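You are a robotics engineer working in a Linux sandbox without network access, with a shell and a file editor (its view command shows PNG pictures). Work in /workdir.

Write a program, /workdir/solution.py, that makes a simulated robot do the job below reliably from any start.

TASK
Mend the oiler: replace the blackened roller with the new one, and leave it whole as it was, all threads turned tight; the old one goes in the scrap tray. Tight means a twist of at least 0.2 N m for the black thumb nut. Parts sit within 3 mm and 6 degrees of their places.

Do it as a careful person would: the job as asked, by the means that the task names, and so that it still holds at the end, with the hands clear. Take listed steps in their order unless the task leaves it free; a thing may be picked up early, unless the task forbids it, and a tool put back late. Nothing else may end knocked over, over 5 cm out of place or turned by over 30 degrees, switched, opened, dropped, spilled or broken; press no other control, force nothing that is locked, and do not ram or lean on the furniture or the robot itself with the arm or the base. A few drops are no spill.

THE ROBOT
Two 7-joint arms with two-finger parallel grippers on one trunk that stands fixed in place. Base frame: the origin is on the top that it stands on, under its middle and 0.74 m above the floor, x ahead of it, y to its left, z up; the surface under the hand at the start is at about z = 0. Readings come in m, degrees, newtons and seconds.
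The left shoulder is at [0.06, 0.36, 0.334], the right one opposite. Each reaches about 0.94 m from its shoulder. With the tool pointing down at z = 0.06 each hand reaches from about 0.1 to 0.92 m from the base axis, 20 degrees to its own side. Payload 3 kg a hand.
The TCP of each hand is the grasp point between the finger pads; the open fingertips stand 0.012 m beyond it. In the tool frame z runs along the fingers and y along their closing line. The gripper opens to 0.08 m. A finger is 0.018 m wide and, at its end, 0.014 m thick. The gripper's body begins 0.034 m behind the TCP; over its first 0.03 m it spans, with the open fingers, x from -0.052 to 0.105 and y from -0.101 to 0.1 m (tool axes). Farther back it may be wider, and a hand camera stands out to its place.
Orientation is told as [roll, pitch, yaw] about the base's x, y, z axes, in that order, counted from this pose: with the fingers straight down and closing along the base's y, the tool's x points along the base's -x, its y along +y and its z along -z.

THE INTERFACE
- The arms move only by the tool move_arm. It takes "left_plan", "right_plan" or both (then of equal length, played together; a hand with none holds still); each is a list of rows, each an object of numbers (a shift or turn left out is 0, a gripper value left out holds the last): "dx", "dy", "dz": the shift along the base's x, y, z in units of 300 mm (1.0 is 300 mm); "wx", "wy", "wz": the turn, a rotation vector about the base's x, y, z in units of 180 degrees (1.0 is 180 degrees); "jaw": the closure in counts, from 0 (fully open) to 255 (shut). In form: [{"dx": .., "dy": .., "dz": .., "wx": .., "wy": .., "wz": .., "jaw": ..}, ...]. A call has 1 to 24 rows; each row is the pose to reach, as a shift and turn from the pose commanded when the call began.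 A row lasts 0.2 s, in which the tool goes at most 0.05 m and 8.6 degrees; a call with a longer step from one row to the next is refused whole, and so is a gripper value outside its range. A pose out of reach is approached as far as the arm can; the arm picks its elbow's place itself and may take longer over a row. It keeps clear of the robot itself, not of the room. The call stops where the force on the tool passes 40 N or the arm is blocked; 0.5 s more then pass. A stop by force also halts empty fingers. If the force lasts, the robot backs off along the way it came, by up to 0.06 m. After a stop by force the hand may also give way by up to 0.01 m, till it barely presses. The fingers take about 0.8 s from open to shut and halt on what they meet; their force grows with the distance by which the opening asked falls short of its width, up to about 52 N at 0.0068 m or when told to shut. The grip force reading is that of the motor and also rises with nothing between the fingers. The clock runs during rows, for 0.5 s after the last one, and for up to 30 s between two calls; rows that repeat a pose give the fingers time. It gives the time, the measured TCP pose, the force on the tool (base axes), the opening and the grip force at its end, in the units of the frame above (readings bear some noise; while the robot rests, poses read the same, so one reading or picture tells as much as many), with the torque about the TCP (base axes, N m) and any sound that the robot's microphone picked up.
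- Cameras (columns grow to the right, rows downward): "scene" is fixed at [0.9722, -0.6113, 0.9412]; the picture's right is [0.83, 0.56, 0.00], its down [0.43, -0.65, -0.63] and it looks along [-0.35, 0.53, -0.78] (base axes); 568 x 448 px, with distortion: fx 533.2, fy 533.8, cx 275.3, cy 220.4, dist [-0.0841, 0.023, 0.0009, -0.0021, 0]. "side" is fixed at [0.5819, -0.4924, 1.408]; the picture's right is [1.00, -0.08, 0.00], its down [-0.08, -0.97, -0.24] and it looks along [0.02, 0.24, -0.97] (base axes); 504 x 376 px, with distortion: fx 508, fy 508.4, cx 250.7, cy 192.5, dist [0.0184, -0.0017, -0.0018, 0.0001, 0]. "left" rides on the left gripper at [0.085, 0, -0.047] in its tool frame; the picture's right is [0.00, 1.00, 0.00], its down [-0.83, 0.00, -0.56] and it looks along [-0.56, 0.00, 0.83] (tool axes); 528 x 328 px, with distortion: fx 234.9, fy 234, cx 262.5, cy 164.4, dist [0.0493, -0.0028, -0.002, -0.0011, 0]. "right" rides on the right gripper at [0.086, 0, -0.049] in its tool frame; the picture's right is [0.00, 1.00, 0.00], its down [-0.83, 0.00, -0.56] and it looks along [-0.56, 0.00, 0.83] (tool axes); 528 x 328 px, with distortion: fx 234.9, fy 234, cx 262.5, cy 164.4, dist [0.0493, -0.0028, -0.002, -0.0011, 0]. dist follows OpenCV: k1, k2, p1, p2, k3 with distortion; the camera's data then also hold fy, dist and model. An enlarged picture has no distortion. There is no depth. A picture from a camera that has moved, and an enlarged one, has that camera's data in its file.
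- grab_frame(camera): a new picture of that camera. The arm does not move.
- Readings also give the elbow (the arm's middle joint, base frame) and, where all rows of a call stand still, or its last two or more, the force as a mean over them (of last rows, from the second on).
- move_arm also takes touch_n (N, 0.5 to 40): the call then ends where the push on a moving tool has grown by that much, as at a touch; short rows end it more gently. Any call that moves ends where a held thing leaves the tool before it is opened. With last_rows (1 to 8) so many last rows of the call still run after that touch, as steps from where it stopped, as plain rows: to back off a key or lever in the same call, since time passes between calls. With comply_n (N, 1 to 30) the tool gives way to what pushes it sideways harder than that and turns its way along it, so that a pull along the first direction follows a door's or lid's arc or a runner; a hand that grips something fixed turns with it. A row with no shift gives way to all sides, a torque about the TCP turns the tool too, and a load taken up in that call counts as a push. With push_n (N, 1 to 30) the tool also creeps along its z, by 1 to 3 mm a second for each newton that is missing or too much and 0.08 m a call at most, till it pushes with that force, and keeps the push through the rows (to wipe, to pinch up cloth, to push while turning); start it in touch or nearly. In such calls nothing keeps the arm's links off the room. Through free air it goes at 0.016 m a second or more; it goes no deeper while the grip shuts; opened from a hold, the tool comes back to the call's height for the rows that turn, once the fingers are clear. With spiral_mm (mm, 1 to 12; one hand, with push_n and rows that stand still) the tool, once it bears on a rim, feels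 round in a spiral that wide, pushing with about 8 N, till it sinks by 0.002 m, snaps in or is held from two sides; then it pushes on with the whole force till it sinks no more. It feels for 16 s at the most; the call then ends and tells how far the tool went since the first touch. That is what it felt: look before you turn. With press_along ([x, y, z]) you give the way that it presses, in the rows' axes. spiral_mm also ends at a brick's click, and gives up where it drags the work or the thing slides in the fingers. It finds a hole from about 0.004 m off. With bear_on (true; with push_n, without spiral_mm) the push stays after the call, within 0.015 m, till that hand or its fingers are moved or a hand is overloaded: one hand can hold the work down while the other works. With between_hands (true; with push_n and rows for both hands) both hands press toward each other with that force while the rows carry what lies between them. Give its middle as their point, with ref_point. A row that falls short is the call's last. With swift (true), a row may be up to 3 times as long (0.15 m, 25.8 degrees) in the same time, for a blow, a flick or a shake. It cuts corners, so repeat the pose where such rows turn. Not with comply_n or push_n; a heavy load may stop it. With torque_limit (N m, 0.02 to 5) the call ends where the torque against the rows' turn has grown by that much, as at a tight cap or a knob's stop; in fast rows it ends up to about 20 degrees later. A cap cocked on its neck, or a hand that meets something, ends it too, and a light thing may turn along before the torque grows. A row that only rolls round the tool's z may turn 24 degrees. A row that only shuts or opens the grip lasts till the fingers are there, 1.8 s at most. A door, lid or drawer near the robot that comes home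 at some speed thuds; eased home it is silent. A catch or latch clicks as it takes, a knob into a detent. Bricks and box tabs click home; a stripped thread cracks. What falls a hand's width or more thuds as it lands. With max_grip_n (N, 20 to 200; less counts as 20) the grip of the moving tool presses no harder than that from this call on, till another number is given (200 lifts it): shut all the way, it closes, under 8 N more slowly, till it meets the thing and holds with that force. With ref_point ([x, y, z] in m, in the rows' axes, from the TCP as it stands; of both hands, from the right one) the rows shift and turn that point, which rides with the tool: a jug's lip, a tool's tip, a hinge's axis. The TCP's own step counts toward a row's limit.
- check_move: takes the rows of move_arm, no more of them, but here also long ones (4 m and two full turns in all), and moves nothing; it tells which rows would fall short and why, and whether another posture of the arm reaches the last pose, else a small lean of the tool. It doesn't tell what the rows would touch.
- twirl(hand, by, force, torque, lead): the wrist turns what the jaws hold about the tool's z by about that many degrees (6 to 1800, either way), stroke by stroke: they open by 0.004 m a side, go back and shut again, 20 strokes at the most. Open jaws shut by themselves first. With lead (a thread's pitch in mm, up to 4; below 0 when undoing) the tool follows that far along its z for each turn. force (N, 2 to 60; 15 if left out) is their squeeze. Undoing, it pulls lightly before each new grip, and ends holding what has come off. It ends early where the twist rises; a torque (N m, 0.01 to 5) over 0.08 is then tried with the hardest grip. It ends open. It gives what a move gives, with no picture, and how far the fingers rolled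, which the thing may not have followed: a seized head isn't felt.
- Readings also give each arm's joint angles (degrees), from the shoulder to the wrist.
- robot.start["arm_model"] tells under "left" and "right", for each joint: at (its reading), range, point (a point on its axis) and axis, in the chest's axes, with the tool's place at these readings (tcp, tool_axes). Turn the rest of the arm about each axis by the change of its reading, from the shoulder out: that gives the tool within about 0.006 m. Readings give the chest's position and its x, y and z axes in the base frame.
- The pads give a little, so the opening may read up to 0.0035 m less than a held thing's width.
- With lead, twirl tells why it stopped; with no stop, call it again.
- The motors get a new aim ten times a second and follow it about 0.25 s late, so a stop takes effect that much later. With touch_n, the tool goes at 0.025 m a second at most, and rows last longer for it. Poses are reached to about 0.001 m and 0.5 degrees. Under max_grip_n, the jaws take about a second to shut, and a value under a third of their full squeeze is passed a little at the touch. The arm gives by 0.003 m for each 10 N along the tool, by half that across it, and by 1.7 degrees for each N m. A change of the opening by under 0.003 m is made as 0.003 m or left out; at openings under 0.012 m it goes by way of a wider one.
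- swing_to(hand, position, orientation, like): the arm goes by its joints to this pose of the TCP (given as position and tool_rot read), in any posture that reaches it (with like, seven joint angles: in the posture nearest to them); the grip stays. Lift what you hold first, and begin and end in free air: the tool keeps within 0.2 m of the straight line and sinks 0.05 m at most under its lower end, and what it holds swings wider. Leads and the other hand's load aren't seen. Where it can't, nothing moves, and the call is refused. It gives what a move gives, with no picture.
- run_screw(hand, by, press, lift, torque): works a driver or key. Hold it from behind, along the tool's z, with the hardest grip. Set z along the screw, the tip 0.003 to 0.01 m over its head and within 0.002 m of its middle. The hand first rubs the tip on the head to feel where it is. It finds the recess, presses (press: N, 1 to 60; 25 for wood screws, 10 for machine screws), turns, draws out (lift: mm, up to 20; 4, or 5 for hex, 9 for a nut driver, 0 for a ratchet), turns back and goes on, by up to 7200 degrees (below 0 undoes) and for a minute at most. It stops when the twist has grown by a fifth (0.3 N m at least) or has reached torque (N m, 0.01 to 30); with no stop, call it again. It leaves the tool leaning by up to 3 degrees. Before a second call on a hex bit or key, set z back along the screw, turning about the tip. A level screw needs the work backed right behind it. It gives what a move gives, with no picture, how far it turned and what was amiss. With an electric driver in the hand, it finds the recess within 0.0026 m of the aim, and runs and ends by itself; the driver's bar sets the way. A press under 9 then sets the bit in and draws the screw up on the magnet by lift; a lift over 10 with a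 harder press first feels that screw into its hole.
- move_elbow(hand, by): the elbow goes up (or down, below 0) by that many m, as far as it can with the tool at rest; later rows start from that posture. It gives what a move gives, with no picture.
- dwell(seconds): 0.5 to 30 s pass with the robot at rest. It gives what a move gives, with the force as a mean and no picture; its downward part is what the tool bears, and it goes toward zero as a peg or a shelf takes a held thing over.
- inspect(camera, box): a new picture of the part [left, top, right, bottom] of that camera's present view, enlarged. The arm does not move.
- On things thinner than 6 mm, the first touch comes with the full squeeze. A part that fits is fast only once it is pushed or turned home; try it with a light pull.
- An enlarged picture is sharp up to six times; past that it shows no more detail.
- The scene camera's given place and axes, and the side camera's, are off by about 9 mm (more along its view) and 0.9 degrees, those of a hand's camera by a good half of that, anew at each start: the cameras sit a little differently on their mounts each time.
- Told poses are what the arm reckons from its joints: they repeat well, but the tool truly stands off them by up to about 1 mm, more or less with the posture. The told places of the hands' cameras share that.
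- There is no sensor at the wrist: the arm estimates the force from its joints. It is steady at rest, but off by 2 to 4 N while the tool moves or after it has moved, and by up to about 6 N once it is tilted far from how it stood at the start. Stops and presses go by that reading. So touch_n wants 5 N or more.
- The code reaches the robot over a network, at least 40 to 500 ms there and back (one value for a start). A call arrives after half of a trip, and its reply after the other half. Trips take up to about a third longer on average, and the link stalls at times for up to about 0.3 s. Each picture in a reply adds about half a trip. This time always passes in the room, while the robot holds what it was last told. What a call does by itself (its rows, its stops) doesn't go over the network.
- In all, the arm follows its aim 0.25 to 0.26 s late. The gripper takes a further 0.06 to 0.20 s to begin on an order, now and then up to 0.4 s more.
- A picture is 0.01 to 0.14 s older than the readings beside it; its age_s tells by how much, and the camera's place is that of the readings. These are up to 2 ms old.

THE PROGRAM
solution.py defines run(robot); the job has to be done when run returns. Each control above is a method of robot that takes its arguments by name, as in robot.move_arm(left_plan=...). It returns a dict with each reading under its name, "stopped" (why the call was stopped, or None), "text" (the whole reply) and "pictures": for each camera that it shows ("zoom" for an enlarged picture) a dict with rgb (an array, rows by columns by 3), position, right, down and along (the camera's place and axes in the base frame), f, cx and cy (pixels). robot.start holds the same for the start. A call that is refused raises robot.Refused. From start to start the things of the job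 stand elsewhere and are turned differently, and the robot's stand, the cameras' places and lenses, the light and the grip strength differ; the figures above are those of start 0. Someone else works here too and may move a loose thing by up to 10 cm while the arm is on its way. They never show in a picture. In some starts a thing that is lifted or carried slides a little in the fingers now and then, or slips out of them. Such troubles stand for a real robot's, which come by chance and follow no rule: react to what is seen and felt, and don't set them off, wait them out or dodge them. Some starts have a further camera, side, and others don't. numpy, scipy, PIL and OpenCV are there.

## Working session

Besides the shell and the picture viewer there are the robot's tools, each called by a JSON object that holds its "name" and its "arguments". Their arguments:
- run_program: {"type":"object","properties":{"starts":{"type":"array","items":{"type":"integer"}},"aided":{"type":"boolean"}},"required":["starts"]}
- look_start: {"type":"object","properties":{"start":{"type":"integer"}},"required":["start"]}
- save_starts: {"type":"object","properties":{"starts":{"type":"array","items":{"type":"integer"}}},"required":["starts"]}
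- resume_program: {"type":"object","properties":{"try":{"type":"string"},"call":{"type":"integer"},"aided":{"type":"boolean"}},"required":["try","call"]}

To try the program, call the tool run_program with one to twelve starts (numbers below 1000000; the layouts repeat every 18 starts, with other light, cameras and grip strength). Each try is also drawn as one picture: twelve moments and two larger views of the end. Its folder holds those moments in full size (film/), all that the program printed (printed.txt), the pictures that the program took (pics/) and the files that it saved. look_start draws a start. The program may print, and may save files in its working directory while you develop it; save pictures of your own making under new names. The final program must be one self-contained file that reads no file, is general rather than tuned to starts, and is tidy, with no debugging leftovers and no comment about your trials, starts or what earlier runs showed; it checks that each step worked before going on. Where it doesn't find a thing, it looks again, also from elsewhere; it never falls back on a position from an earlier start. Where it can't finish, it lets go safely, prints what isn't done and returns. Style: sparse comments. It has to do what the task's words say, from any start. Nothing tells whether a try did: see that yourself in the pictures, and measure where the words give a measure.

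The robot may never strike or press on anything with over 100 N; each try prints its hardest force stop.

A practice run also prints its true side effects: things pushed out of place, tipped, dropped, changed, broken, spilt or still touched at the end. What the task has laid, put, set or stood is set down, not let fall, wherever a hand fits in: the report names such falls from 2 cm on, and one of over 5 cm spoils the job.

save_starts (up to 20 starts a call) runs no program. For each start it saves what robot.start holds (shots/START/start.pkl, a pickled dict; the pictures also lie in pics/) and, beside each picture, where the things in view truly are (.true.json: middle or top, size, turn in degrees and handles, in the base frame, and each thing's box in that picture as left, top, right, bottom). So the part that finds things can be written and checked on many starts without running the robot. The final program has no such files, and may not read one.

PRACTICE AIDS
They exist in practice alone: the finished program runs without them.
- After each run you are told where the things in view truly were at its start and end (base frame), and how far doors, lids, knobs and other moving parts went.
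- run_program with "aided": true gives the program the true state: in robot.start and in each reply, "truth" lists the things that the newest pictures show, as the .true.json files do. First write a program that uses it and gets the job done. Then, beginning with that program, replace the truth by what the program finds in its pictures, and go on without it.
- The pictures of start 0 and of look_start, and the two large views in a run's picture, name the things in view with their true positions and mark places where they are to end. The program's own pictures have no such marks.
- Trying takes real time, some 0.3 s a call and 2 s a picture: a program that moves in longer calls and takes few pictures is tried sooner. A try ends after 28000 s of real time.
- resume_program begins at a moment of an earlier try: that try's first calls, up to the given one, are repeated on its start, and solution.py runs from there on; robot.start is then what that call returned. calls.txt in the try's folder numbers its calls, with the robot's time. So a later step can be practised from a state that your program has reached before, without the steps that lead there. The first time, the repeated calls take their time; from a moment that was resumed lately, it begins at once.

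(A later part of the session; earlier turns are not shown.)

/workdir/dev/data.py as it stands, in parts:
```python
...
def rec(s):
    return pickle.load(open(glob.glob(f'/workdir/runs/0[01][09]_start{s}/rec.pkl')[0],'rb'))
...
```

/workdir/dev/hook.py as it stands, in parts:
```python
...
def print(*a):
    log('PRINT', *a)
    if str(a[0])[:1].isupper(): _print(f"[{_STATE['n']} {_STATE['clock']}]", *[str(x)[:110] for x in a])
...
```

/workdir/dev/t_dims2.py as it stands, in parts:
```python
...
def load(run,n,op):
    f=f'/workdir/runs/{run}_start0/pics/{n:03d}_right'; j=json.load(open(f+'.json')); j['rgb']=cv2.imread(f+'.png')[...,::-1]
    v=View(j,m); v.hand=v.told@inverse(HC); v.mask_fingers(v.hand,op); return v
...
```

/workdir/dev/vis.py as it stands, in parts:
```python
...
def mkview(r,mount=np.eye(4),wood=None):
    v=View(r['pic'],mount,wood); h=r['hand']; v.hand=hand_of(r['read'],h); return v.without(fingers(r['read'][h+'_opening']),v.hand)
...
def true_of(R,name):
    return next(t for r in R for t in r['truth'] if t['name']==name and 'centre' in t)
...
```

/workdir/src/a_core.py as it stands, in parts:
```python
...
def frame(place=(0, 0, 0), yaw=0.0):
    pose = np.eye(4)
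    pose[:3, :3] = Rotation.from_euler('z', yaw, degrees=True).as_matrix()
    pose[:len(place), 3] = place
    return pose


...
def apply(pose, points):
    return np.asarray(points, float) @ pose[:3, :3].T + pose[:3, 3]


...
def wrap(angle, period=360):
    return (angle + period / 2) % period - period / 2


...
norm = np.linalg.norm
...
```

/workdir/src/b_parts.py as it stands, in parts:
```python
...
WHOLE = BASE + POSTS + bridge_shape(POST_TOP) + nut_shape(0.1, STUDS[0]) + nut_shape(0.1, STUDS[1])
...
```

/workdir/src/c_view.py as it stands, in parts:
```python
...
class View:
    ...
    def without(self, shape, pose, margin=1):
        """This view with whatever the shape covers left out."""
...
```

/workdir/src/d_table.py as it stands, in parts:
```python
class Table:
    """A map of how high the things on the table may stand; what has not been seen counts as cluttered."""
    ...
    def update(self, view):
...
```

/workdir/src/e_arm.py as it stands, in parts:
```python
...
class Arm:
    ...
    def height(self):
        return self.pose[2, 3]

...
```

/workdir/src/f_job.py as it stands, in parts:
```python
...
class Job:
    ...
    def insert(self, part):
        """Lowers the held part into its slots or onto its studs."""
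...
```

```bash
cd /workdir; cat > dev/show.py <<'E'
import sys, pickle, cv2, numpy as np
R=pickle.load(open(sys.argv[1]+'/rec.pkl','rb'))
ns=[int(a) for a in sys.argv[2:]]
ims=[]
for r in R:
    if r['n'] in ns:
        im=cv2.imdecode(r['pic']['png'],1)[...,::-1].copy()
        cv2.putText(im,f"{r['n']} {r['tag'][-30:]}",(4,14),0,0.45,(0,0,255),1); ims.append(im)
while len(ims)%3 and len(ims)>3: ims.append(np.zeros_like(ims[0]))
rows=[np.hstack(ims[i:i+3]) for i in range(0,len(ims),3)]
cv2.imwrite('/tmp/a.png',np.vstack(rows))
E
python dev/show.py runs/012_start3 157 159 165 168 170 172; grep -n LOOK runs/012_start3/log.txt | sed -n '20,45p' | cut -d: -f2 | cut -c1-60 | tr '\n' ';'; sed -n '/^186 /,/^196 /p' runs/012_start3/log.txt | cut -c1-230
```

```text
165 LOOK move>take>look;168 LOOK move>take>approach>look;171 LOOK move>take>approach>hunt>look;173 LOOK move>take>approach>hunt>look;175 LOOK move>take>approach>look;181 LOOK move>take>look;190 LOOK move>insert>aim>park>check_hold>look;196 LOOK move>take>approach>look;200 LOOK move>take>look;209 LOOK move>insert>check_hold>look;213 LOOK move>insert>aim>park>check_hold>look;219 LOOK move>insert>aim>park>check_hold>look;225 LOOK move>take>approach>look;231 LOOK move>take>look;239 LOOK move>insert>check_hold>look;246 LOOK move>insert>look;248 LOOK move>take>approach>look;254 LOOK move>take>look;263 LOOK move>insert>check_hold>look;270 LOOK move>insert>look;272 LOOK move>take>approach>look;277 LOOK move>take>look;287 LOOK move>insert>check_hold>look;293 LOOK move>insert>look;295 LOOK move>take>approach>look;301 LOOK move>take>look;186 372.8 move>take>lower [0.2768, 0.3771, 0.0194] [-0.1, 21.7, -23.0] F [0.6, 0.5, 1.0] Tz -0.04 op 0.0419 0.1 J [37, 13, -32, 172, -1, 18, -18] 
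187 374.0 move>take>close_on>grip [0.2768, 0.3771, 0.0194] [-0.1, 21.7, -23.0] F [0.0, 0.4, 0.7] Tz -0.05 op 0.0292 44.5 J [37, 13, -32, 172, -1, 18, -18] 
188 376.5 move>take>rise>go [0.2767, 0.3775, 0.1659] [-0.1, 21.7, -23.0] F [0.0, -1.0, -1.1] Tz -0.05 op 0.0292 45.1 J [34, -37, -40, 172, -33, 65, 2] 
189 381.5 move>insert>aim>park>travel>go [0.2779, -0.0926, 0.1644] [-0.1, 21.7, -23.0] F [0.4, 1.0, -0.6] Tz 0.08 op 0.0292 44.7 J [78, 16, -18, 123, 20, 61, 24] 
190 LOOK move>insert>aim>park>check_hold>look
   FIT check_hold new roller 0.87 delta [-0.1, 0.5, -0.4, -0.0, -0.2, 0.3] err [-1.4, -0.2, 0.0] 0.3 true [0.284, -0.096, 0.161] 102
191 383.3 move>insert>aim>park>set_down>go [0.2775, -0.092, 0.0634] [-0.1, 21.6, -23.0] F [-0.1, -0.5, -0.2] Tz 0.03 op 0.0292 45.0 J [77, 28, -16, 122, 27, 51, 18] 
192 386.1 move>insert>aim>park>set_down>lower [0.2777, -0.0915, 0.0186] [0.0, 21.7, -23.0] F [0.8, -0.4, 0.8] Tz -0.04 op 0.0292 45.1 J [75, 34, -14, 121, 30, 47, 15] STOP stopped in row 11 (left hand): the force on the tool passe
193 387.1 move>insert>aim>park>set_down>let_go>grip [0.2777, -0.0915, 0.0185] [-0.1, 21.7, -23.0] F [0.8, 0.0, 1.7] Tz -0.03 op 0.0393 0.0 J [75, 34, -14, 121, 30, 47, 15] 
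194 389.5 move>insert>aim>park>set_down>rise>go [0.2777, -0.092, 0.1652] [-0.1, 21.7, -23.0] F [0.8, 0.3, 0.6] Tz -0.07 op 0.0393 0.1 J [76, 16, -16, 123, 20, 61, 24] 
PRINT Trying again: the new roller needs another grip
195 391.0 move>take>approach>travel>go [0.2744, -0.0905, 0.1649] [0.1, 0.3, -22.6] F [0.7, 0.1, 0.1] Tz 0.01 op 0.0393 0.1 J [82, 8, -18, 137, 4, 36, 39] 
196 LOOK move>take>approach>look
```

View /tmp/a.png

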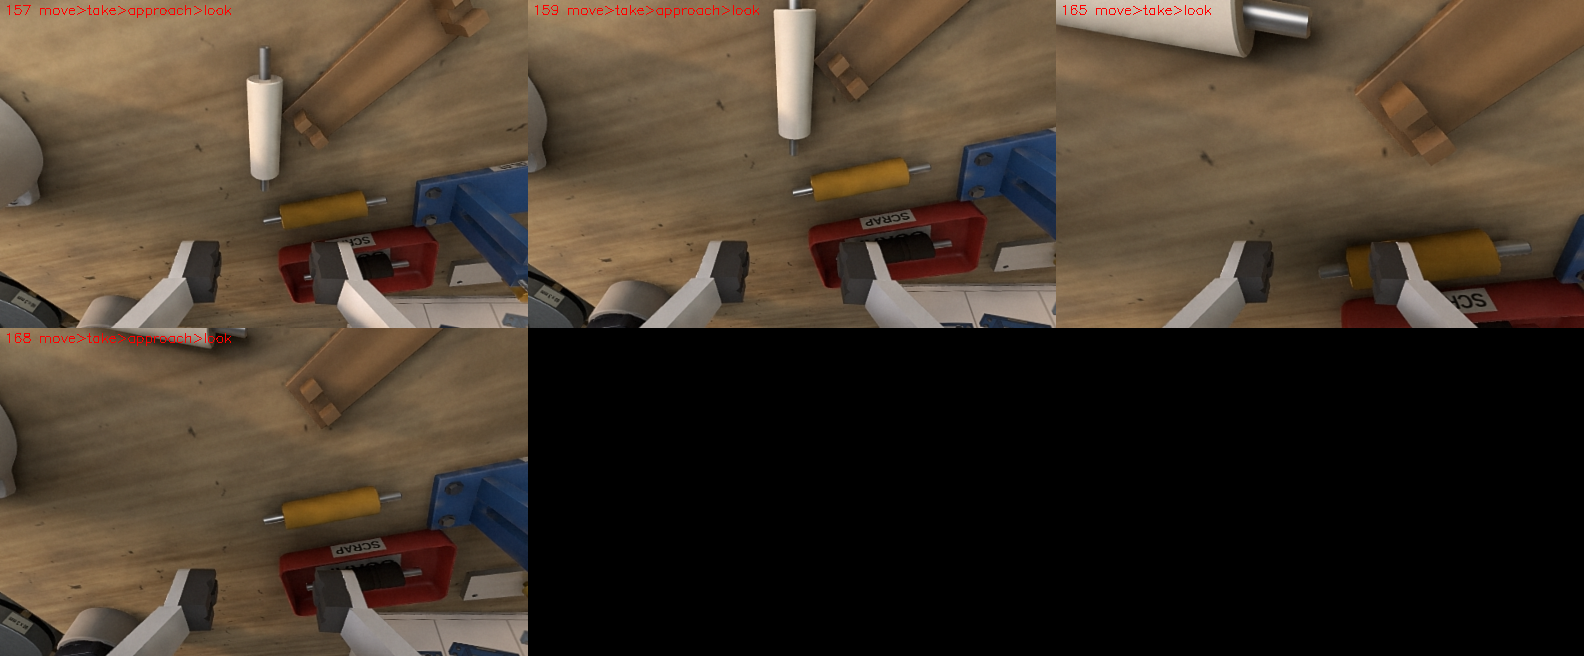

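View /workdir/runs/012_start3/film.png

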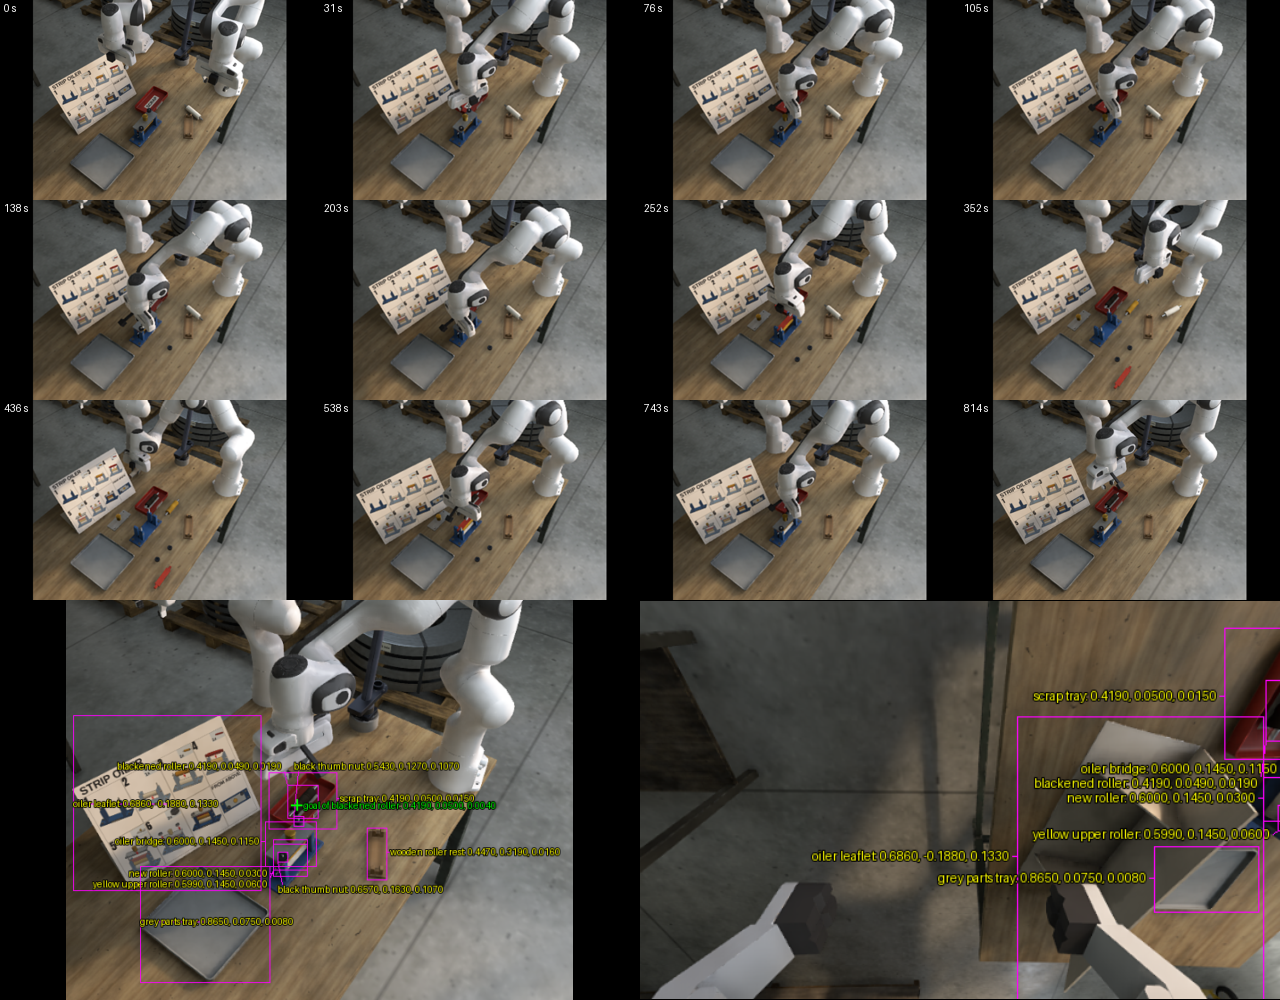

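```bash
cd /workdir; cat dev/data.py; cat > dev/t_map.py <<'E'
import sys; sys.path.insert(0,'/workdir/dev')
from vis import *
def load(run):
    R=pickle.load(open(run+'/rec.pkl','rb'))
    for r in R: r['pic']['rgb']=cv2.imdecode(r['pic']['png'],1)
    return R
def mapim(T,marks=()):
    im=np.where(T.height[...,None]==0,(200,200,200),np.where(T.height[...,None]>0.1,(255,60,60),(60,60,60))).astype(np.uint8)
    im=np.ascontiguousarray(im)
    o=T.points[0,0,:2]
    for P in marks:
        q=((np.asarray(P)[:,:2]-o)/T.CELL).round().astype(np.int32)[:,::-1]
        cv2.polylines(im,[np.ascontiguousarray(q)],True,(0,255,0),1)
    return im[::-1,::-1]
if __name__=='__main__':
    ims=[]
    for run in sys.argv[1:]:
        R=load(run); last=R[-1]; T=Table(last['oiler'][:2,3])
        for r in [r for r in R if 'survey' in r['tag']][:4]:
            T.update(mkview(r,last['mount'],last['wood']).without(WHOLE,last['oiler'],7))
        t=true_of(R,'oiler leaflet'); print(t)
        P=apply(frame(t['centre'],t['yaw']),np.array([[1,1,0],[1,-1,0],[-1,-1,0],[-1,1,0]])*np.array(t['size'])/2)
        ims.append(mapim(T,[P]))
    cv2.imwrite('/tmp/a.png',np.hstack(ims)[...,::-1])
E
python dev/t_map.py runs/012_start0 runs/012_start3
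```

```text
import pickle, glob, numpy as np, cv2
def rec(s):
    return pickle.load(open(glob.glob(f'/workdir/runs/0[01][09]_start{s}/rec.pkl')[0],'rb'))
def start(s): return pickle.load(open(f'/workdir/shots/{s}/start.pkl','rb'))
def mont(ims, cols, scale=1, out='/tmp/a.png'):
    ims=[np.dstack([i]*3) if i.ndim==2 else i for i in ims]
    ims=[cv2.resize(np.clip(i,0,255).astype(np.uint8),None,fx=scale,fy=scale,interpolation=cv2.INTER_AREA if scale<1 else cv2.INTER_LINEAR) for i in ims]
    h=max(i.shape[0] for i in ims); w=max(i.shape[1] for i in ims); rows=-(-len(ims)//cols)
    M=np.zeros((rows*h,cols*w,3),np.uint8)
    for k,i in enumerate(ims): M[k//cols*h:k//cols*h+i.shape[0],k%cols*w:k%cols*w+i.shape[1]]=i
    cv2.imwrite(out,M[...,::-1])
ALL=list(range(18))+[19,21]
{'name': 'oiler leaflet', 'centre': [0.597, 0.222, 0.133], 'size': [0.42, 0.193, 0.265], 'yaw': -11.0, 'tilt': 0, 'foot_top_z': [0.0, 0.265]}
{'name': 'oiler leaflet', 'centre': [0.608, -0.196, 0.133], 'size': [0.42, 0.193, 0.265], 'yaw': 170.0, 'tilt': 0, 'foot_top_z': [0.0, 0.265]}
```

View /tmp/a.png

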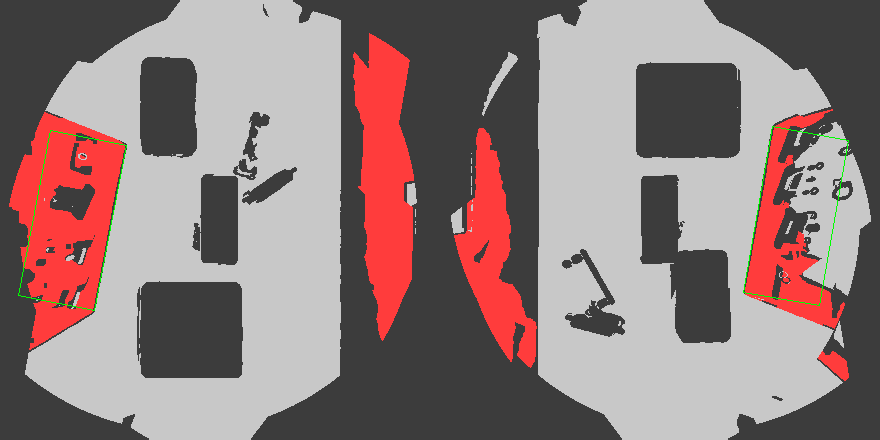

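```bash
cd /workdir; cat > dev/t_lay.py <<'E'
import sys; sys.path.insert(0,'/workdir/dev')
from vis import *
for s in range(18):
    R=rec(s); T={}
    for r in R:
        for t in r['truth']:
            if 'centre' in t: T.setdefault(t['name'],t)
    b=T['oiler bridge']; h=R[-1]['hand']; sh=np.array([0.06,0.36 if h=='left' else -0.36])
    out=f"{s:2d} {h[0]} oil {b['centre'][:2]} "
    for k in ('new roller','scrap tray'):
        t=T[k]; d=np.array(t['centre'][:2])-sh
        out+=f"| {k[:3]} {t['centre'][:2]} r={norm(d):.2f} rel={wrap(t['yaw']-np.degrees(np.arctan2(d[1],d[0])),180):.0f} "
    t=T['oiler leaflet']; out+=f"| leaf {t['centre'][:2]} {t['yaw']}"
    print(out)
print([ (r['tag'] if 'tag' in r else list(r)) for r in R][:3], len(R))
E
python dev/t_lay.py
```

```text
 0 r oil [0.6, -0.145] | new [0.684, -0.265] r=0.63 rel=-64 | scr [0.865, -0.03] r=0.87 rel=-22 | leaf [0.597, 0.222] -11.0
 1 l oil [0.6, 0.145] | new [0.371, 0.229] r=0.34 rel=38 | scr [0.335, 0.03] r=0.43 rel=50 | leaf [0.517, -0.231] 174.0
 2 r oil [0.5, -0.145] | new [0.607, -0.323] r=0.55 rel=11 | scr [0.765, -0.03] r=0.78 rel=-25 | leaf [0.595, 0.244] 13.0
 3 l oil [0.6, 0.145] | new [0.351, 0.293] r=0.30 rel=88 | scr [0.419, 0.05] r=0.47 rel=43 | leaf [0.608, -0.196] 170.0
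 4 r oil [0.6, -0.145] | new [0.56, -0.07] r=0.58 rel=-15 | scr [0.865, -0.03] r=0.87 rel=-22 | leaf [0.475, 0.226] -10.0
 5 r oil [0.5, -0.145] | new [0.641, -0.248] r=0.59 rel=-43 | scr [0.765, -0.03] r=0.78 rel=-25 | leaf [0.395, 0.24] 9.0
 6 r oil [0.5, -0.145] | new [0.582, -0.203] r=0.55 rel=-12 | scr [0.765, -0.03] r=0.78 rel=-25 | leaf [0.505, 0.209] -4.0
 7 r oil [0.6, -0.145] | new [0.677, -0.231] r=0.63 rel=23 | scr [0.865, -0.03] r=0.87 rel=-22 | leaf [0.662, 0.199] 10.0
 8 r oil [0.55, -0.145] | new [0.581, -0.211] r=0.54 rel=-27 | scr [0.815, -0.03] r=0.82 rel=-24 | leaf [0.465, 0.169] 0.0
 9 r oil [0.5, -0.145] | new [0.575, -0.063] r=0.59 rel=-67 | scr [0.765, -0.03] r=0.78 rel=-25 | leaf [0.518, 0.227] 11.0
10 r oil [0.5, -0.145] | new [0.608, -0.248] r=0.56 rel=-7 | scr [0.765, -0.03] r=0.78 rel=-25 | leaf [0.422, 0.22] 14.0
11 r oil [0.45, -0.145] | new [0.727, -0.219] r=0.68 rel=12 | scr [0.715, -0.03] r=0.73 rel=-27 | leaf [0.333, 0.175] 2.0
12 r oil [0.6, -0.145] | new [0.818, -0.334] r=0.76 rel=59 | scr [0.865, -0.03] r=0.87 rel=-22 | leaf [0.672, 0.222] -20.0
13 r oil [0.6, -0.145] | new [0.632, -0.064] r=0.64 rel=4 | scr [0.865, -0.03] r=0.87 rel=-22 | leaf [0.674, 0.2] -1.0
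14 l oil [0.495, 0.15] | new [0.578, 0.226] r=0.54 rel=69 | scr [0.38, 0.415] r=0.32 rel=80 | leaf [0.166, 0.026] 92.0
15 r oil [0.6, -0.145] | new [0.619, -0.24] r=0.57 rel=-49 | scr [0.798, -0.058] r=0.80 rel=-17 | leaf [0.657, 0.238] 4.0
16 r oil [0.5, -0.145] | new [0.606, -0.243] r=0.56 rel=-29 | scr [0.765, -0.03] r=0.78 rel=-25 | leaf [0.517, 0.198] -8.0
17 r oil [0.5, -0.145] | new [0.774, -0.366] r=0.71 rel=32 | scr [0.765, -0.03] r=0.78 rel=-25 | leaf [0.487, 0.228] -17.0
['high0', 'high0z', 'high1'] 20
```

```bash
cd /workdir; grep -E "move>screw>(spin|grip)|dwell|move>screw " runs/012_start0/log.txt | awk '{print}' | sed -E 's/ J \[.*//; s/move>screw>//' | cut -c1-120 | head -48
```

```text
373 711.5 spin [0.6568, -0.1264, 0.12] [0.2, 0.0, -68.6] F [0.2, 0.2, -1.0] Tz 0.12 op 0.0238 19.0
374 715.1 spin [0.6572, -0.1265, 0.1203] [0.1, 0.2, -158.2] F [0.6, 1.7, -0.9] Tz -0.11 op 0.0328 0.0
375 718.7 spin [0.6566, -0.1269, 0.1189] [0.1, -0.2, -68.7] F [0.1, 1.6, -0.5] Tz 0.14 op 0.0238 19.8
376 722.2 spin [0.6573, -0.1269, 0.1199] [0.1, 0.3, -158.0] F [-0.4, 0.7, -1.0] Tz 0.02 op 0.0328 0.0
377 725.8 spin [0.6568, -0.1266, 0.1187] [0.1, -0.2, -68.6] F [-0.3, 1.2, -1.2] Tz 0.08 op 0.0238 20.2
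378 729.3 spin [0.6569, -0.1268, 0.1186] [-0.1, 0.2, -158.0] F [0.8, 0.6, -0.4] Tz 0.05 op 0.0328 0.1
379 732.9 spin [0.657, -0.1269, 0.1172] [0.0, 0.0, -68.6] F [0.2, -0.6, -1.6] Tz 0.1 op 0.0238 20.3
380 736.5 spin [0.6575, -0.1269, 0.1174] [-0.1, 0.0, -158.2] F [0.8, -0.4, -1.2] Tz 0.02 op 0.0328 0.0
381 740.1 spin [0.6567, -0.1264, 0.1165] [0.0, 0.0, -68.9] F [-2.9, 2.2, -0.5] Tz -0.13 op 0.0238 20.3
382 743.7 spin [0.6575, -0.1265, 0.1167] [0.2, 0.1, -158.2] F [-0.8, 1.4, -0.8] Tz 0.02 op 0.0328 0.0
383 747.2 spin [0.6568, -0.1265, 0.1155] [0.0, 0.0, -68.8] F [-0.4, 1.3, -1.4] Tz -0.02 op 0.0238 20.6
384 750.8 spin [0.6568, -0.1269, 0.1159] [0.1, 0.1, -158.3] F [0.4, 0.5, 0.4] Tz 0.1 op 0.0328 0.0
385 754.4 spin [0.657, -0.1269, 0.1148] [0.1, 0.0, -68.7] F [0.1, -0.1, -0.6] Tz -0.15 op 0.0238 20.1
386 758.0 spin [0.6576, -0.1269, 0.1149] [0.1, 0.0, -158.0] F [-0.1, 0.5, -1.2] Tz -0.05 op 0.0328 0.0
387 761.5 spin [0.6571, -0.127, 0.1142] [0.1, 0.1, -68.5] F [-0.6, -0.2, -0.4] Tz 0.05 op 0.0238 20.0
388 765.1 spin [0.657, -0.1264, 0.1143] [0.0, 0.2, -158.1] F [0.2, 1.3, -0.6] Tz -0.2 op 0.0328 0.0
389 768.9 spin [0.6568, -0.1265, 0.1139] [0.0, 0.1, -68.6] F [-0.3, -0.5, -1.1] Tz -0.09 op 0.0243 19.3
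390 771.5 spin [0.6566, -0.1263, 0.1146] [-0.2, 0.1, 91.8] F [-0.2, 0.7, -0.6] Tz 0.03 op 0.0333 0.0
391 773.7 spin [0.6569, -0.1268, 0.1142] [-0.1, -0.1, 71.4] F [0.2, 1.5, -0.8] Tz 0.01 op 0.0333 0.0
392 777.2 spin [0.6567, -0.1268, 0.1145] [0.0, -0.1, 31.8] F [0.0, 1.2, -0.5] Tz -0.02 op 0.0234 52.1
393 778.5 move>screw [0.6567, -0.1268, 0.1144] [0.0, -0.1, 31.6] F [0.0, 1.4, -0.7] Tz -0.29 op 0.0234 52.6
394 779.7 grip [0.6568, -0.1268, 0.1144] [0.0, -0.1, 31.5] F [0.1, 0.8, -0.7] Tz -0.09 op 0.0334 0.0
427 829.4 spin [0.5427, -0.1627, 0.1194] [0.3, 0.0, -67.9] F [-0.1, 2.6, -0.7] Tz -0.02 op 0.0238 17.2
428 833.0 spin [0.5423, -0.1626, 0.1199] [0.4, -0.1, -157.4] F [-0.4, 0.2, -0.5] Tz 0.01 op 0.0328 0.0
429 836.6 spin [0.5429, -0.1632, 0.1194] [0.3, -0.1, -67.9] F [-0.5, 0.5, 0.0] Tz 0.02 op 0.0238 19.6
430 840.1 spin [0.5423, -0.1632, 0.1192] [0.4, 0.2, -157.6] F [0.8, 0.7, 0.1] Tz 0.08 op 0.0328 0.1
431 843.6 spin [0.5433, -0.1634, 0.1182] [0.3, -0.1, -68.2] F [1.4, -2.5, -0.8] Tz 0.19 op 0.0238 19.7
432 847.2 spin [0.5424, -0.1624, 0.1182] [0.3, 0.1, -157.3] F [-0.6, 0.9, -2.0] Tz -0.21 op 0.0328 0.2
433 850.9 spin [0.543, -0.1633, 0.1174] [0.1, 0.0, -68.2] F [1.0, -2.2, -0.6] Tz 0.07 op 0.0238 20.6
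434 854.5 spin [0.5425, -0.1624, 0.1176] [0.2, 0.0, -157.3] F [0.7, 0.0, 0.3] Tz 0.05 op 0.0328 0.0
435 858.1 spin [0.5429, -0.1634, 0.1164] [0.1, -0.2, -67.8] F [-0.1, 0.4, 0.0] Tz 0.2 op 0.0238 19.9
436 861.6 spin [0.5422, -0.1626, 0.1168] [0.4, -0.1, -157.5] F [-0.1, 0.3, -1.1] Tz -0.17 op 0.0328 0.0
437 865.2 spin [0.543, -0.1634, 0.116] [0.3, -0.1, -68.0] F [1.6, -1.6, -0.1] Tz -0.05 op 0.0238 20.1
438 868.9 spin [0.5423, -0.1628, 0.1163] [0.3, 0.3, -157.3] F [-0.2, 1.5, -0.5] Tz -0.01 op 0.0328 0.0
439 872.5 spin [0.5428, -0.1633, 0.1153] [0.2, 0.0, -67.8] F [-0.6, 1.2, -1.6] Tz -0.07 op 0.0238 19.6
440 876.0 spin [0.5421, -0.1633, 0.1153] [0.1, 0.1, -157.3] F [-0.8, -0.2, -1.3] Tz -0.11 op 0.0328 0.1
441 879.8 spin [0.543, -0.1633, 0.1142] [0.2, -0.1, -67.9] F [-0.6, -1.3, -0.9] Tz -0.11 op 0.0238 20.1
442 883.3 spin [0.5426, -0.1628, 0.1146] [0.4, 0.2, -157.2] F [-0.7, 0.9, -0.3] Tz 0.13 op 0.0328 0.1
443 886.9 spin [0.5427, -0.1626, 0.1141] [0.0, 0.0, -67.5] F [0.4, 2.0, -0.9] Tz 0.01 op 0.0242 18.9
444 889.4 spin [0.5425, -0.1628, 0.1141] [0.2, 0.3, 92.6] F [-0.7, 0.6, -0.6] Tz 0.0 op 0.0331 0.0
445 891.5 spin [0.5427, -0.1628, 0.1139] [0.2, 0.1, 72.1] F [0.1, 0.2, -0.2] Tz 0.12 op 0.0331 0.0
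446 894.9 spin [0.5427, -0.1631, 0.1142] [0.0, -0.1, 32.5] F [-0.5, 0.4, -0.7] Tz 0.38 op 0.0238 52.2
447 896.2 move>screw [0.5427, -0.1631, 0.1142] [0.0, -0.1, 32.3] F [-0.4, 0.1, -0.6] Tz 0.18 op 0.0238 52.1
448 897.3 grip [0.5427, -0.1631, 0.1141] [0.0, 0.0, 32.3] F [-0.7, 0.0, -0.7] Tz 0.2 op 0.033 0.0
```

```bash
cd /workdir; ls runs | tr '\n' ' '; for d in runs/00[2-8]*; do echo "== $d $(wc -l < $d/printed.txt) $(grep -c twirl $d/calls.txt) $(grep -c torque_limit $d/calls.txt)"; done; grep -h -i -E "twirl|torque" runs/00[2-8]*/printed.txt | cut -c1-260 | head -40
```

```text
002_start0 003_start0 004_start0 005_start0 006_start0 007_start0 008_start0 009_start0 009_start1 009_start2 009_start3 009_start4 009_start5 009_start6 009_start7 009_start8 010_start10 010_start11 010_start12 010_start13 010_start14 010_start15 010_start16 010_start17 010_start19 010_start21 010_start9 011_start0 011_start3 011_start7 012_start0 012_start3 == runs/002_start0 65 0 0
== runs/003_start0 3 0 0
== runs/004_start0 21 4 0
== runs/005_start0 53 0 0
== runs/006_start0 54 0 0
== runs/007_start0 36 0 0
== runs/008_start0 77 2 0
left_ft_torque: [-0.03, -0.01, -0.04]
right_ft_torque: [-0.09, -0.16, 0.09]
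chest axes: [[1.0, 0.0, 0.0], [0.0, 1.0, 0.0], [0.0, 0.0, 1.0]] [] dict_keys(['stopped', 'text', 'clock', 'left_position', 'left_tool_rot', 'left_ft_force', 'left_ft_torque', 'left_opening', 'left_finger_force', 'left_joint angles', 'left_elbow', 'right_positi
left_ft_torque: [-0.03, -0.01, -0.04]
right_ft_torque: [-0.01, 0.33, -0.12]
left_ft_torque: [-0.03, 0.04, -0.04]
right_ft_torque: [-0.15, 0.03, 0.03]
twirl 59.4 [0.5428, -0.1627, 0.1169] [0.2, -0.3, -180.0] F [0.0, 0.3, 0.2] T [-0.19, 0.17, -0.19] op 0.0387 0.1 stop None ['fingers rolled: -720.0', 'strokes: 5']
['stopped', 'text', 'clock', 'left_position', 'left_tool_rot', 'left_ft_force', 'left_mean force', 'left_ft_torque', 'left_opening', 'left_finger_force', 'left_joint angles', 'left_elbow', 'right_position', 'right_tool_rot', 'right_ft_force', 'right_mean force
twirl 121.0 [0.5432, -0.1627, 0.1187] [0.7, 0.1, -179.4] F [-0.7, 0.4, -1.1] T [0.19, -0.2, -0.03] op 0.0378 0.0 stop None ['fingers rolled: -720.0', 'strokes: 5']
twirl 182.1 [0.5432, -0.1626, 0.1223] [1.0, 0.3, -178.9] F [-0.6, 0.1, -0.3] T [-0.07, -0.1, 0.01] op 0.0378 0.0 stop None ['fingers rolled: -720.0', 'strokes: 5']
twirl 201.6 [0.5424, -0.163, 0.127] [0.8, -0.9, -108.6] F [0.7, 0.4, -1.5] T [0.04, 0.14, 0.0] op 0.0238 20.5 stop it has come off its thread and is still held ['fingers rolled: -250.0', 'strokes: 2', 'stopped: it has come off its thread and is still held']
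turn 358.1 [0.543, -0.1631, 0.1227] [0.0, -0.1, 116.4] F [0.7, 0.2, -0.6] T [-0.01, 0.11, 0.09] op 0.0237 22.9 stop stopped in row 6 (right hand): the torque grew by the amount asked; the com []
right_ft_torque: [-0.09, 0.19, -0.07]
twirl 456.0 [0.5428, -0.1632, 0.1136] [0.0, -0.1, 106.6] F [0.2, 0.6, 0.0] T [-0.09, 0.19, -0.07] op 0.0386 0.2 stop  ['fingers rolled: 90.0', 'strokes: 2']
right_ft_torque: [-0.11, 0.06, 0.09]
twirl 464.6 [0.543, -0.1626, 0.1139] [0.0, 0.1, 16.4] F [0.7, 0.6, -1.0] T [-0.11, 0.06, 0.09] op 0.0382 0.1 stop  ['fingers rolled: 90.0', 'strokes: 2']
```

```bash
cd /workdir; tail -n 62 runs/008_start0/printed.txt | cut -c1-330 | grep -v -E "^(left_|chest|right_(elbow|joint|ft|open|finger|posi|tool|mean))" | head -50; grep -E "twirl|limit" runs/008_start0/calls.txt | cut -c1-200; grep -n -i -B2 -A12 "torque" runs/008_start0/solution.py | tail -70
```

```text
turn 408.5 [0.5429, -0.1627, 0.1158] [0.0, 0.1, -84.4] F [-0.5, -0.2, -0.2] T [0.14, -0.03, 0.17] op 0.0238 19.3 stop  []
   NUT [([0.543, -0.163, 0.108], 140.0, 0)]
back 412.9 [0.5431, -0.1625, 0.1157] [0.0, 0.0, -139.1] F [1.8, 0.3, 0.1] T [0.1, 0.25, 0.01] op 0.0328 0.0 stop  []
turn 416.9 [0.5429, -0.1624, 0.1153] [-0.2, 0.2, -84.3] F [-1.6, 0.6, -1.0] T [0.0, -0.03, 0.2] op 0.0238 19.0 stop  []
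   NUT [([0.543, -0.163, 0.107], -96.0, 0)]
back 421.3 [0.5432, -0.1632, 0.1145] [0.1, 0.2, -139.5] F [-0.1, 0.2, -0.5] T [0.04, -0.03, -0.05] op 0.033 0.2 stop  []
turn 425.2 [0.5428, -0.1629, 0.1144] [0.0, -0.3, -84.4] F [-0.4, -1.3, 1.3] T [0.12, 0.19, 0.2] op 0.0238 16.9 stop  []
   NUT [([0.543, -0.163, 0.107], -98.0, 0)]
back 429.6 [0.543, -0.1632, 0.1139] [0.1, -0.1, -139.2] F [-0.1, 1.0, -0.5] T [-0.13, -0.05, 0.1] op 0.0328 0.0 stop  []
turn 433.3 [0.543, -0.1625, 0.1135] [0.0, -0.2, -84.5] F [-0.5, 0.8, -0.7] T [0.18, 0.12, 0.06] op 0.0238 19.6 stop  []
   NUT [([0.543, -0.163, 0.107], -99.0, 0)]
back 437.6 [0.543, -0.1625, 0.1131] [-0.1, -0.2, -139.3] F [-0.1, 0.7, -1.2] T [0.04, -0.19, -0.03] op 0.0328 0.0 stop  []
grip 438.8 [0.5431, -0.1627, 0.1132] [-0.1, -0.1, -139.5] F [-0.1, 0.2, -1.1] T [0.02, -0.14, 0.0] op 0.0242 19.9 stop  []
slow 440.3 [0.543, -0.1629, 0.1132] [-0.1, -0.1, -145.1] F [0.0, 0.5, -0.9] T [0.07, 0.04, 0.16] op 0.0238 18.4 stop  []
slow 441.9 [0.5431, -0.1628, 0.1133] [0.0, -0.1, -151.3] F [1.0, -0.3, -0.1] T [0.29, 0.08, 0.15] op 0.0242 20.9 stop  []
slow 443.4 [0.5431, -0.1628, 0.1133] [0.0, 0.0, -157.4] F [0.8, 1.0, -0.3] T [-0.3, -0.01, 0.06] op 0.0243 22.0 stop  []
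slow 444.8 [0.5431, -0.1628, 0.1132] [0.0, 0.0, -163.3] F [0.1, 0.3, -0.6] T [0.05, -0.13, 0.24] op 0.0243 21.5 stop  []
   NUT [([0.543, -0.163, 0.107], -99.0, 0)]
open 446.3 [0.5431, -0.1629, 0.1132] [0.0, -0.1, -163.4] F [0.1, 0.3, -0.7] T [0.05, -0.11, 0.16] op 0.0334 0.1 stop  []
.14]
fingers rolled: 90.0
strokes: 2
twirl 456.0 [0.5428, -0.1632, 0.1136] [0.0, -0.1, 106.6] F [0.2, 0.6, 0.0] T [-0.09, 0.19, -0.07] op 0.0386 0.2 stop  ['fingers rolled: 90.0', 'strokes: 2']
   NUT [([0.543, -0.163, 0.107], -99.0, 0)]
-0.94]
fingers rolled: 90.0
strokes: 2
twirl 464.6 [0.543, -0.1626, 0.1139] [0.0, 0.1, 16.4] F [0.7, 0.6, -1.0] T [-0.11, 0.06, 0.09] op 0.0382 0.1 stop  ['fingers rolled: 90.0', 'strokes: 2']
   NUT [([0.543, -0.163, 0.107], -99.0, 0)]
grip 467.2 [0.543, -0.1629, 0.1139] [0.0, 0.1, 16.4] F [1.1, -0.7, -0.4] T [-0.02, 0.3, 0.05] op 0.0238 51.9 stop  []
hard 468.4 [0.5431, -0.1629, 0.1141] [0.0, 0.0, 12.6] F [1.0, -0.8, -0.6] T [0.3, 0.2, -0.08] op 0.0237 51.5 stop  []
hard 469.7 [0.5431, -0.1629, 0.1142] [0.0, 0.1, 8.6] F [0.8, 0.1, -0.1] T [-0.08, -0.02, -0.04] op 0.0235 52.0 stop  []
hard 471.0 [0.5432, -0.1629, 0.1142] [0.0, 0.0, 5.0] F [1.1, -2.5, 2.1] T [0.04, -0.16, 0.37] op 0.0234 51.4 stop  []
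   NUT [([0.543, -0.163, 0.107], -100.0, 0)]
hard 472.7 [0.543, -0.163, 0.1142] [0.0, 0.0, 1.3] F [0.1, -0.9, 0.0] T [0.16, 0.01, 0.38] op 0.0234 52.7 stop  []
hard 474.0 [0.5431, -0.163, 0.1142] [0.0, 0.0, -2.7] F [0.1, -0.8, 1.7] T [0.25, 0.03, 0.47] op 0.0234 52.2 stop  []
hard 475.4 [0.5432, -0.163, 0.1142] [-0.1, -0.2, -6.4] F [0.8, -2.2, 2.1] T [0.16, 0.04, 0.43] op 0.0235 51.9 stop  []
   NUT [([0.543, -0.163, 0.107], -108.0, 0)]
hard 477.1 [0.5431, -0.163, 0.1143] [0.0, -0.2, -10.8] F [0.0, -4.1, 2.4] T [0.23, -0.12, 0.42] op 0.0235 51.9 stop  []
hard 478.5 [0.543, -0.163, 0.1143] [0.0, -0.3, -14.7] F [2.0, -0.8, 1.3] T [0.09, 0.16, 0.28] op 0.0238 52.2 stop  []
hard 479.8 [0.5428, -0.1629, 0.1143] [0.0, -0.3, -18.7] F [-0.2, -1.4, 3.5] T [0.3, 0.03, 0.33] op 0.0238 52.5 stop  []
   NUT [([0.543, -0.163, 0.107], -110.0, 0)]
hard 481.5 [0.5428, -0.1629, 0.1143] [0.0, -0.3, -22.9] F [0.0, -0.2, 2.3] T [0.0, -0.01, 0.43] op 0.0238 51.8 stop  []
hard 482.9 [0.5429, -0.1629, 0.1143] [0.0, -0.3, -27.5] F [-1.2, -1.1, 1.4] T [0.34, -0.22, 0.01] op 0.0237 51.6 stop  []
hard 484.2 [0.543, -0.163, 0.1143] [0.0, 0.0, -31.5] F [0.5, -0.1, 2.4] T [0.11, -0.05, 0.06] op 0.0235 52.5 stop  []
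   NUT [([0.543, -0.163, 0.107], -111.0, 0)]
open 485.7 [0.5428, -0.1629, 0.1139] [0.0, 0.0, -31.6] F [0.2, 0.0, -0.1] T [0.08, -0.23, 0.04] op 0.0334 0.1 stop  []
   NUT [([0.543, -0.163, 0.107], -111.0, 0)]
241 456.0 s twirl
243 464.6 s twirl
34-    t = r['text'].split('\n')
35-    extra = [l for l in t if not l.startswith(('left_','right_','chest','clock','right joints','left joints'))]
36:    print(tag, r.get('clock'), r.get(h+'_position'), r.get(h+'_tool_rot'), 'F', r.get(h+'_ft_force'), 'T', r.get(h+'_ft_torque'), 'op', r.get(h+'_opening'), r.get(h+'_finger_force'), 'stop', (r['stopped'] or '')[:75], [e[:80] for e in extra if not e.startswith('stopped')])
37-def truth(robot, names, cam='right'):
38-    r = robot.grab_frame(camera=cam)
39-    for t in r['truth']:
40-        if any(n in t['name'] for n in names): print('   TRUE', t['name'], t.get('centre'), t['yaw'], t.get('tilt'), t.get('foot_top_z'))
41-    return r
42-def down(yaw): return rot_of([0,0,yaw])
43-def roll(a, deg, dz=0, pre=None, post=None, **kw):
44-    n = int(np.ceil(abs(deg)/23.9))
45-    rows = [] if pre is None else [{'jaw':pre}]
46-    rows += [{'wz':deg*i/n/180,'dz':dz*i/n/0.3} for i in range(1,n+1)]
47-    if post is not None: rows += [dict(rows[-1]), dict(rows[-1], jaw=post)]
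48-    a.last = a.robot.move_arm(**{a.hand+'_plan':rows}, **kw)
--
96-    show('open',a.goto(jaw=jaw(0.033)))
97-    for tq in (0.3,0.5):
98:        r = robot.twirl(hand='right', by=90, force=20, torque=tq, lead=1.0); a.last=r; a.sync(); print(r['text'][-330:]); show('twirl',r); nut(robot)
99-    a.goto(R=down(rpy_of(a.R)[2]))
100-    show('grip',a.goto(jaw=255))
101-    for k in range(12):
102-        show('hard',a.goto(R=Rot.from_euler('z',-4,degrees=True).as_matrix()@a.R, ang=2)); 
103-        if k%3==2: nut(robot)
104-    show('open',a.goto(jaw=jaw(0.033)))
105-    a.goto(a.p+[0,0,0.05]); nut(robot)
```

```bash
cd /workdir; grep -h "^192 " runs/012_start3/log.txt; sed -n '190,194p' runs/012_start3/calls.txt; grep -h STOP runs/012_start*/log.txt | sed 's/.*STOP//' | sed -E 's/row [0-9]+//' | sort | uniq -c; python - <<'E'
import sys; sys.path.insert(0,'/workdir/dev')
from vis import *
R=rec(0)
for r in R[:20]: print(r['tag'], r['read'].get('right_position'), r['read'].get('right_tool_rot'), end=' | ')
c=pickle.load(open('dev/cal.pkl','rb')); print(type(c), list(c)[:3], c[0])
E
```

```text
192 386.1 move>insert>aim>park>set_down>lower [0.2777, -0.0915, 0.0186] [0.0, 21.7, -23.0] F [0.8, -0.4, 0.8] Tz -0.04 op 0.0292 45.1 J [75, 34, -14, 121, 30, 47, 15] STOP stopped in row 11 (left hand): the force on the tool passed its limit at 40 N (the readings are from after the stop); th
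190 381.6 s grab_frame
191 383.3 s move_arm
192 386.1 s move_arm
193 387.1 s move_arm
194 389.5 s move_arm
      6  stopped in  (left hand): the force on the tool changed by as much as was asked; the commanded pose now lies on the
      5  stopped in  (left hand): the force on the tool changed by as much as was asked; the commanded pose now lies on the 
      1  stopped in  (left hand): the force on the tool passed its limit at 40 N (the readings are from after the stop); th
      1  stopped in  (left hand): the held thing left the tool; the commanded pose is now the measured one heard: thud
      9  stopped in  (right hand): the force on the tool changed by as much as was asked; the commanded pose now lies on th
      5  stopped in  (right hand): the force on the tool changed by as much as was asked; the commanded pose now lies on the
high0 [0.6, -0.1455, 0.36] [0.0, -0.1, -68.4] | high0z [0.6, -0.1455, 0.36] [0.0, -0.1, -68.4] | high1 [0.6, -0.1452, 0.3599] [0.1, 0.0, 21.7] | high1z [0.6, -0.1452, 0.3599] [0.1, 0.0, 21.7] | high2 [0.6, -0.1452, 0.3601] [0.2, 0.0, 111.7] | high2z [0.6, -0.1452, 0.3601] [0.2, 0.0, 111.7] | high3 [0.6002, -0.1449, 0.3599] [0.2, 0.1, -158.3] | high3z [0.6002, -0.1449, 0.3599] [0.2, 0.1, -158.3] | low3 [0.5998, -0.1451, 0.2101] [0.2, 0.1, -158.3] | low2 [0.6003, -0.1445, 0.2101] [0.3, -0.2, 111.6] | low1 [0.5997, -0.145, 0.21] [0.1, 0.0, 21.6] | low0 [0.5999, -0.1452, 0.2099] [0.2, 0.0, -68.1] | roller [0.684, -0.2652, 0.1904] [-0.1, 0.0, 125.0] | rollerz [0.684, -0.2652, 0.1904] [-0.1, 0.0, 125.0] | roller2 [0.6885, -0.2719, 0.1301] [-0.1, 0.0, 125.0] | held [0.6884, -0.2722, 0.1908] [-0.1, 0.0, 125.0] | held2 [0.5996, -0.1751, 0.1898] [-0.1, 0.0, 125.0] | held3 [0.6889, -0.272, 0.1899] [-0.1, 0.1, 125.0] | after [0.6887, -0.2716, 0.19] [-0.1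, 0.0, 125.0] | tray [0.7268, -0.0864, 0.2204] [0.0, 0.2, 22.4] | <class 'dict'> [0, 1, 2] (array([[ 1.00000000e+00, -8.33202088e-09, -8.87042505e-06,
         5.99725337e-01],
       [ 8.30111568e-09,  1.00000000e+00, -3.48406570e-06,
        -1.45186160e-01],
       [ 8.87042508e-06,  3.48406562e-06,  1.00000000e+00,
        -1.35928740e-09],
       [ 0.00000000e+00,  0.00000000e+00,  0.00000000e+00,
         1.00000000e+00]]), array([[ 0.99994392, -0.00161326, -0.01043307,  0.00115083],
       [ 0.00164178,  0.99999561,  0.00269461, -0.00103378],
       [ 0.01042873, -0.00271153,  0.99994171, -0.00758926],
       [ 0.        ,  0.        ,  0.        ,  1.        ]]))
```

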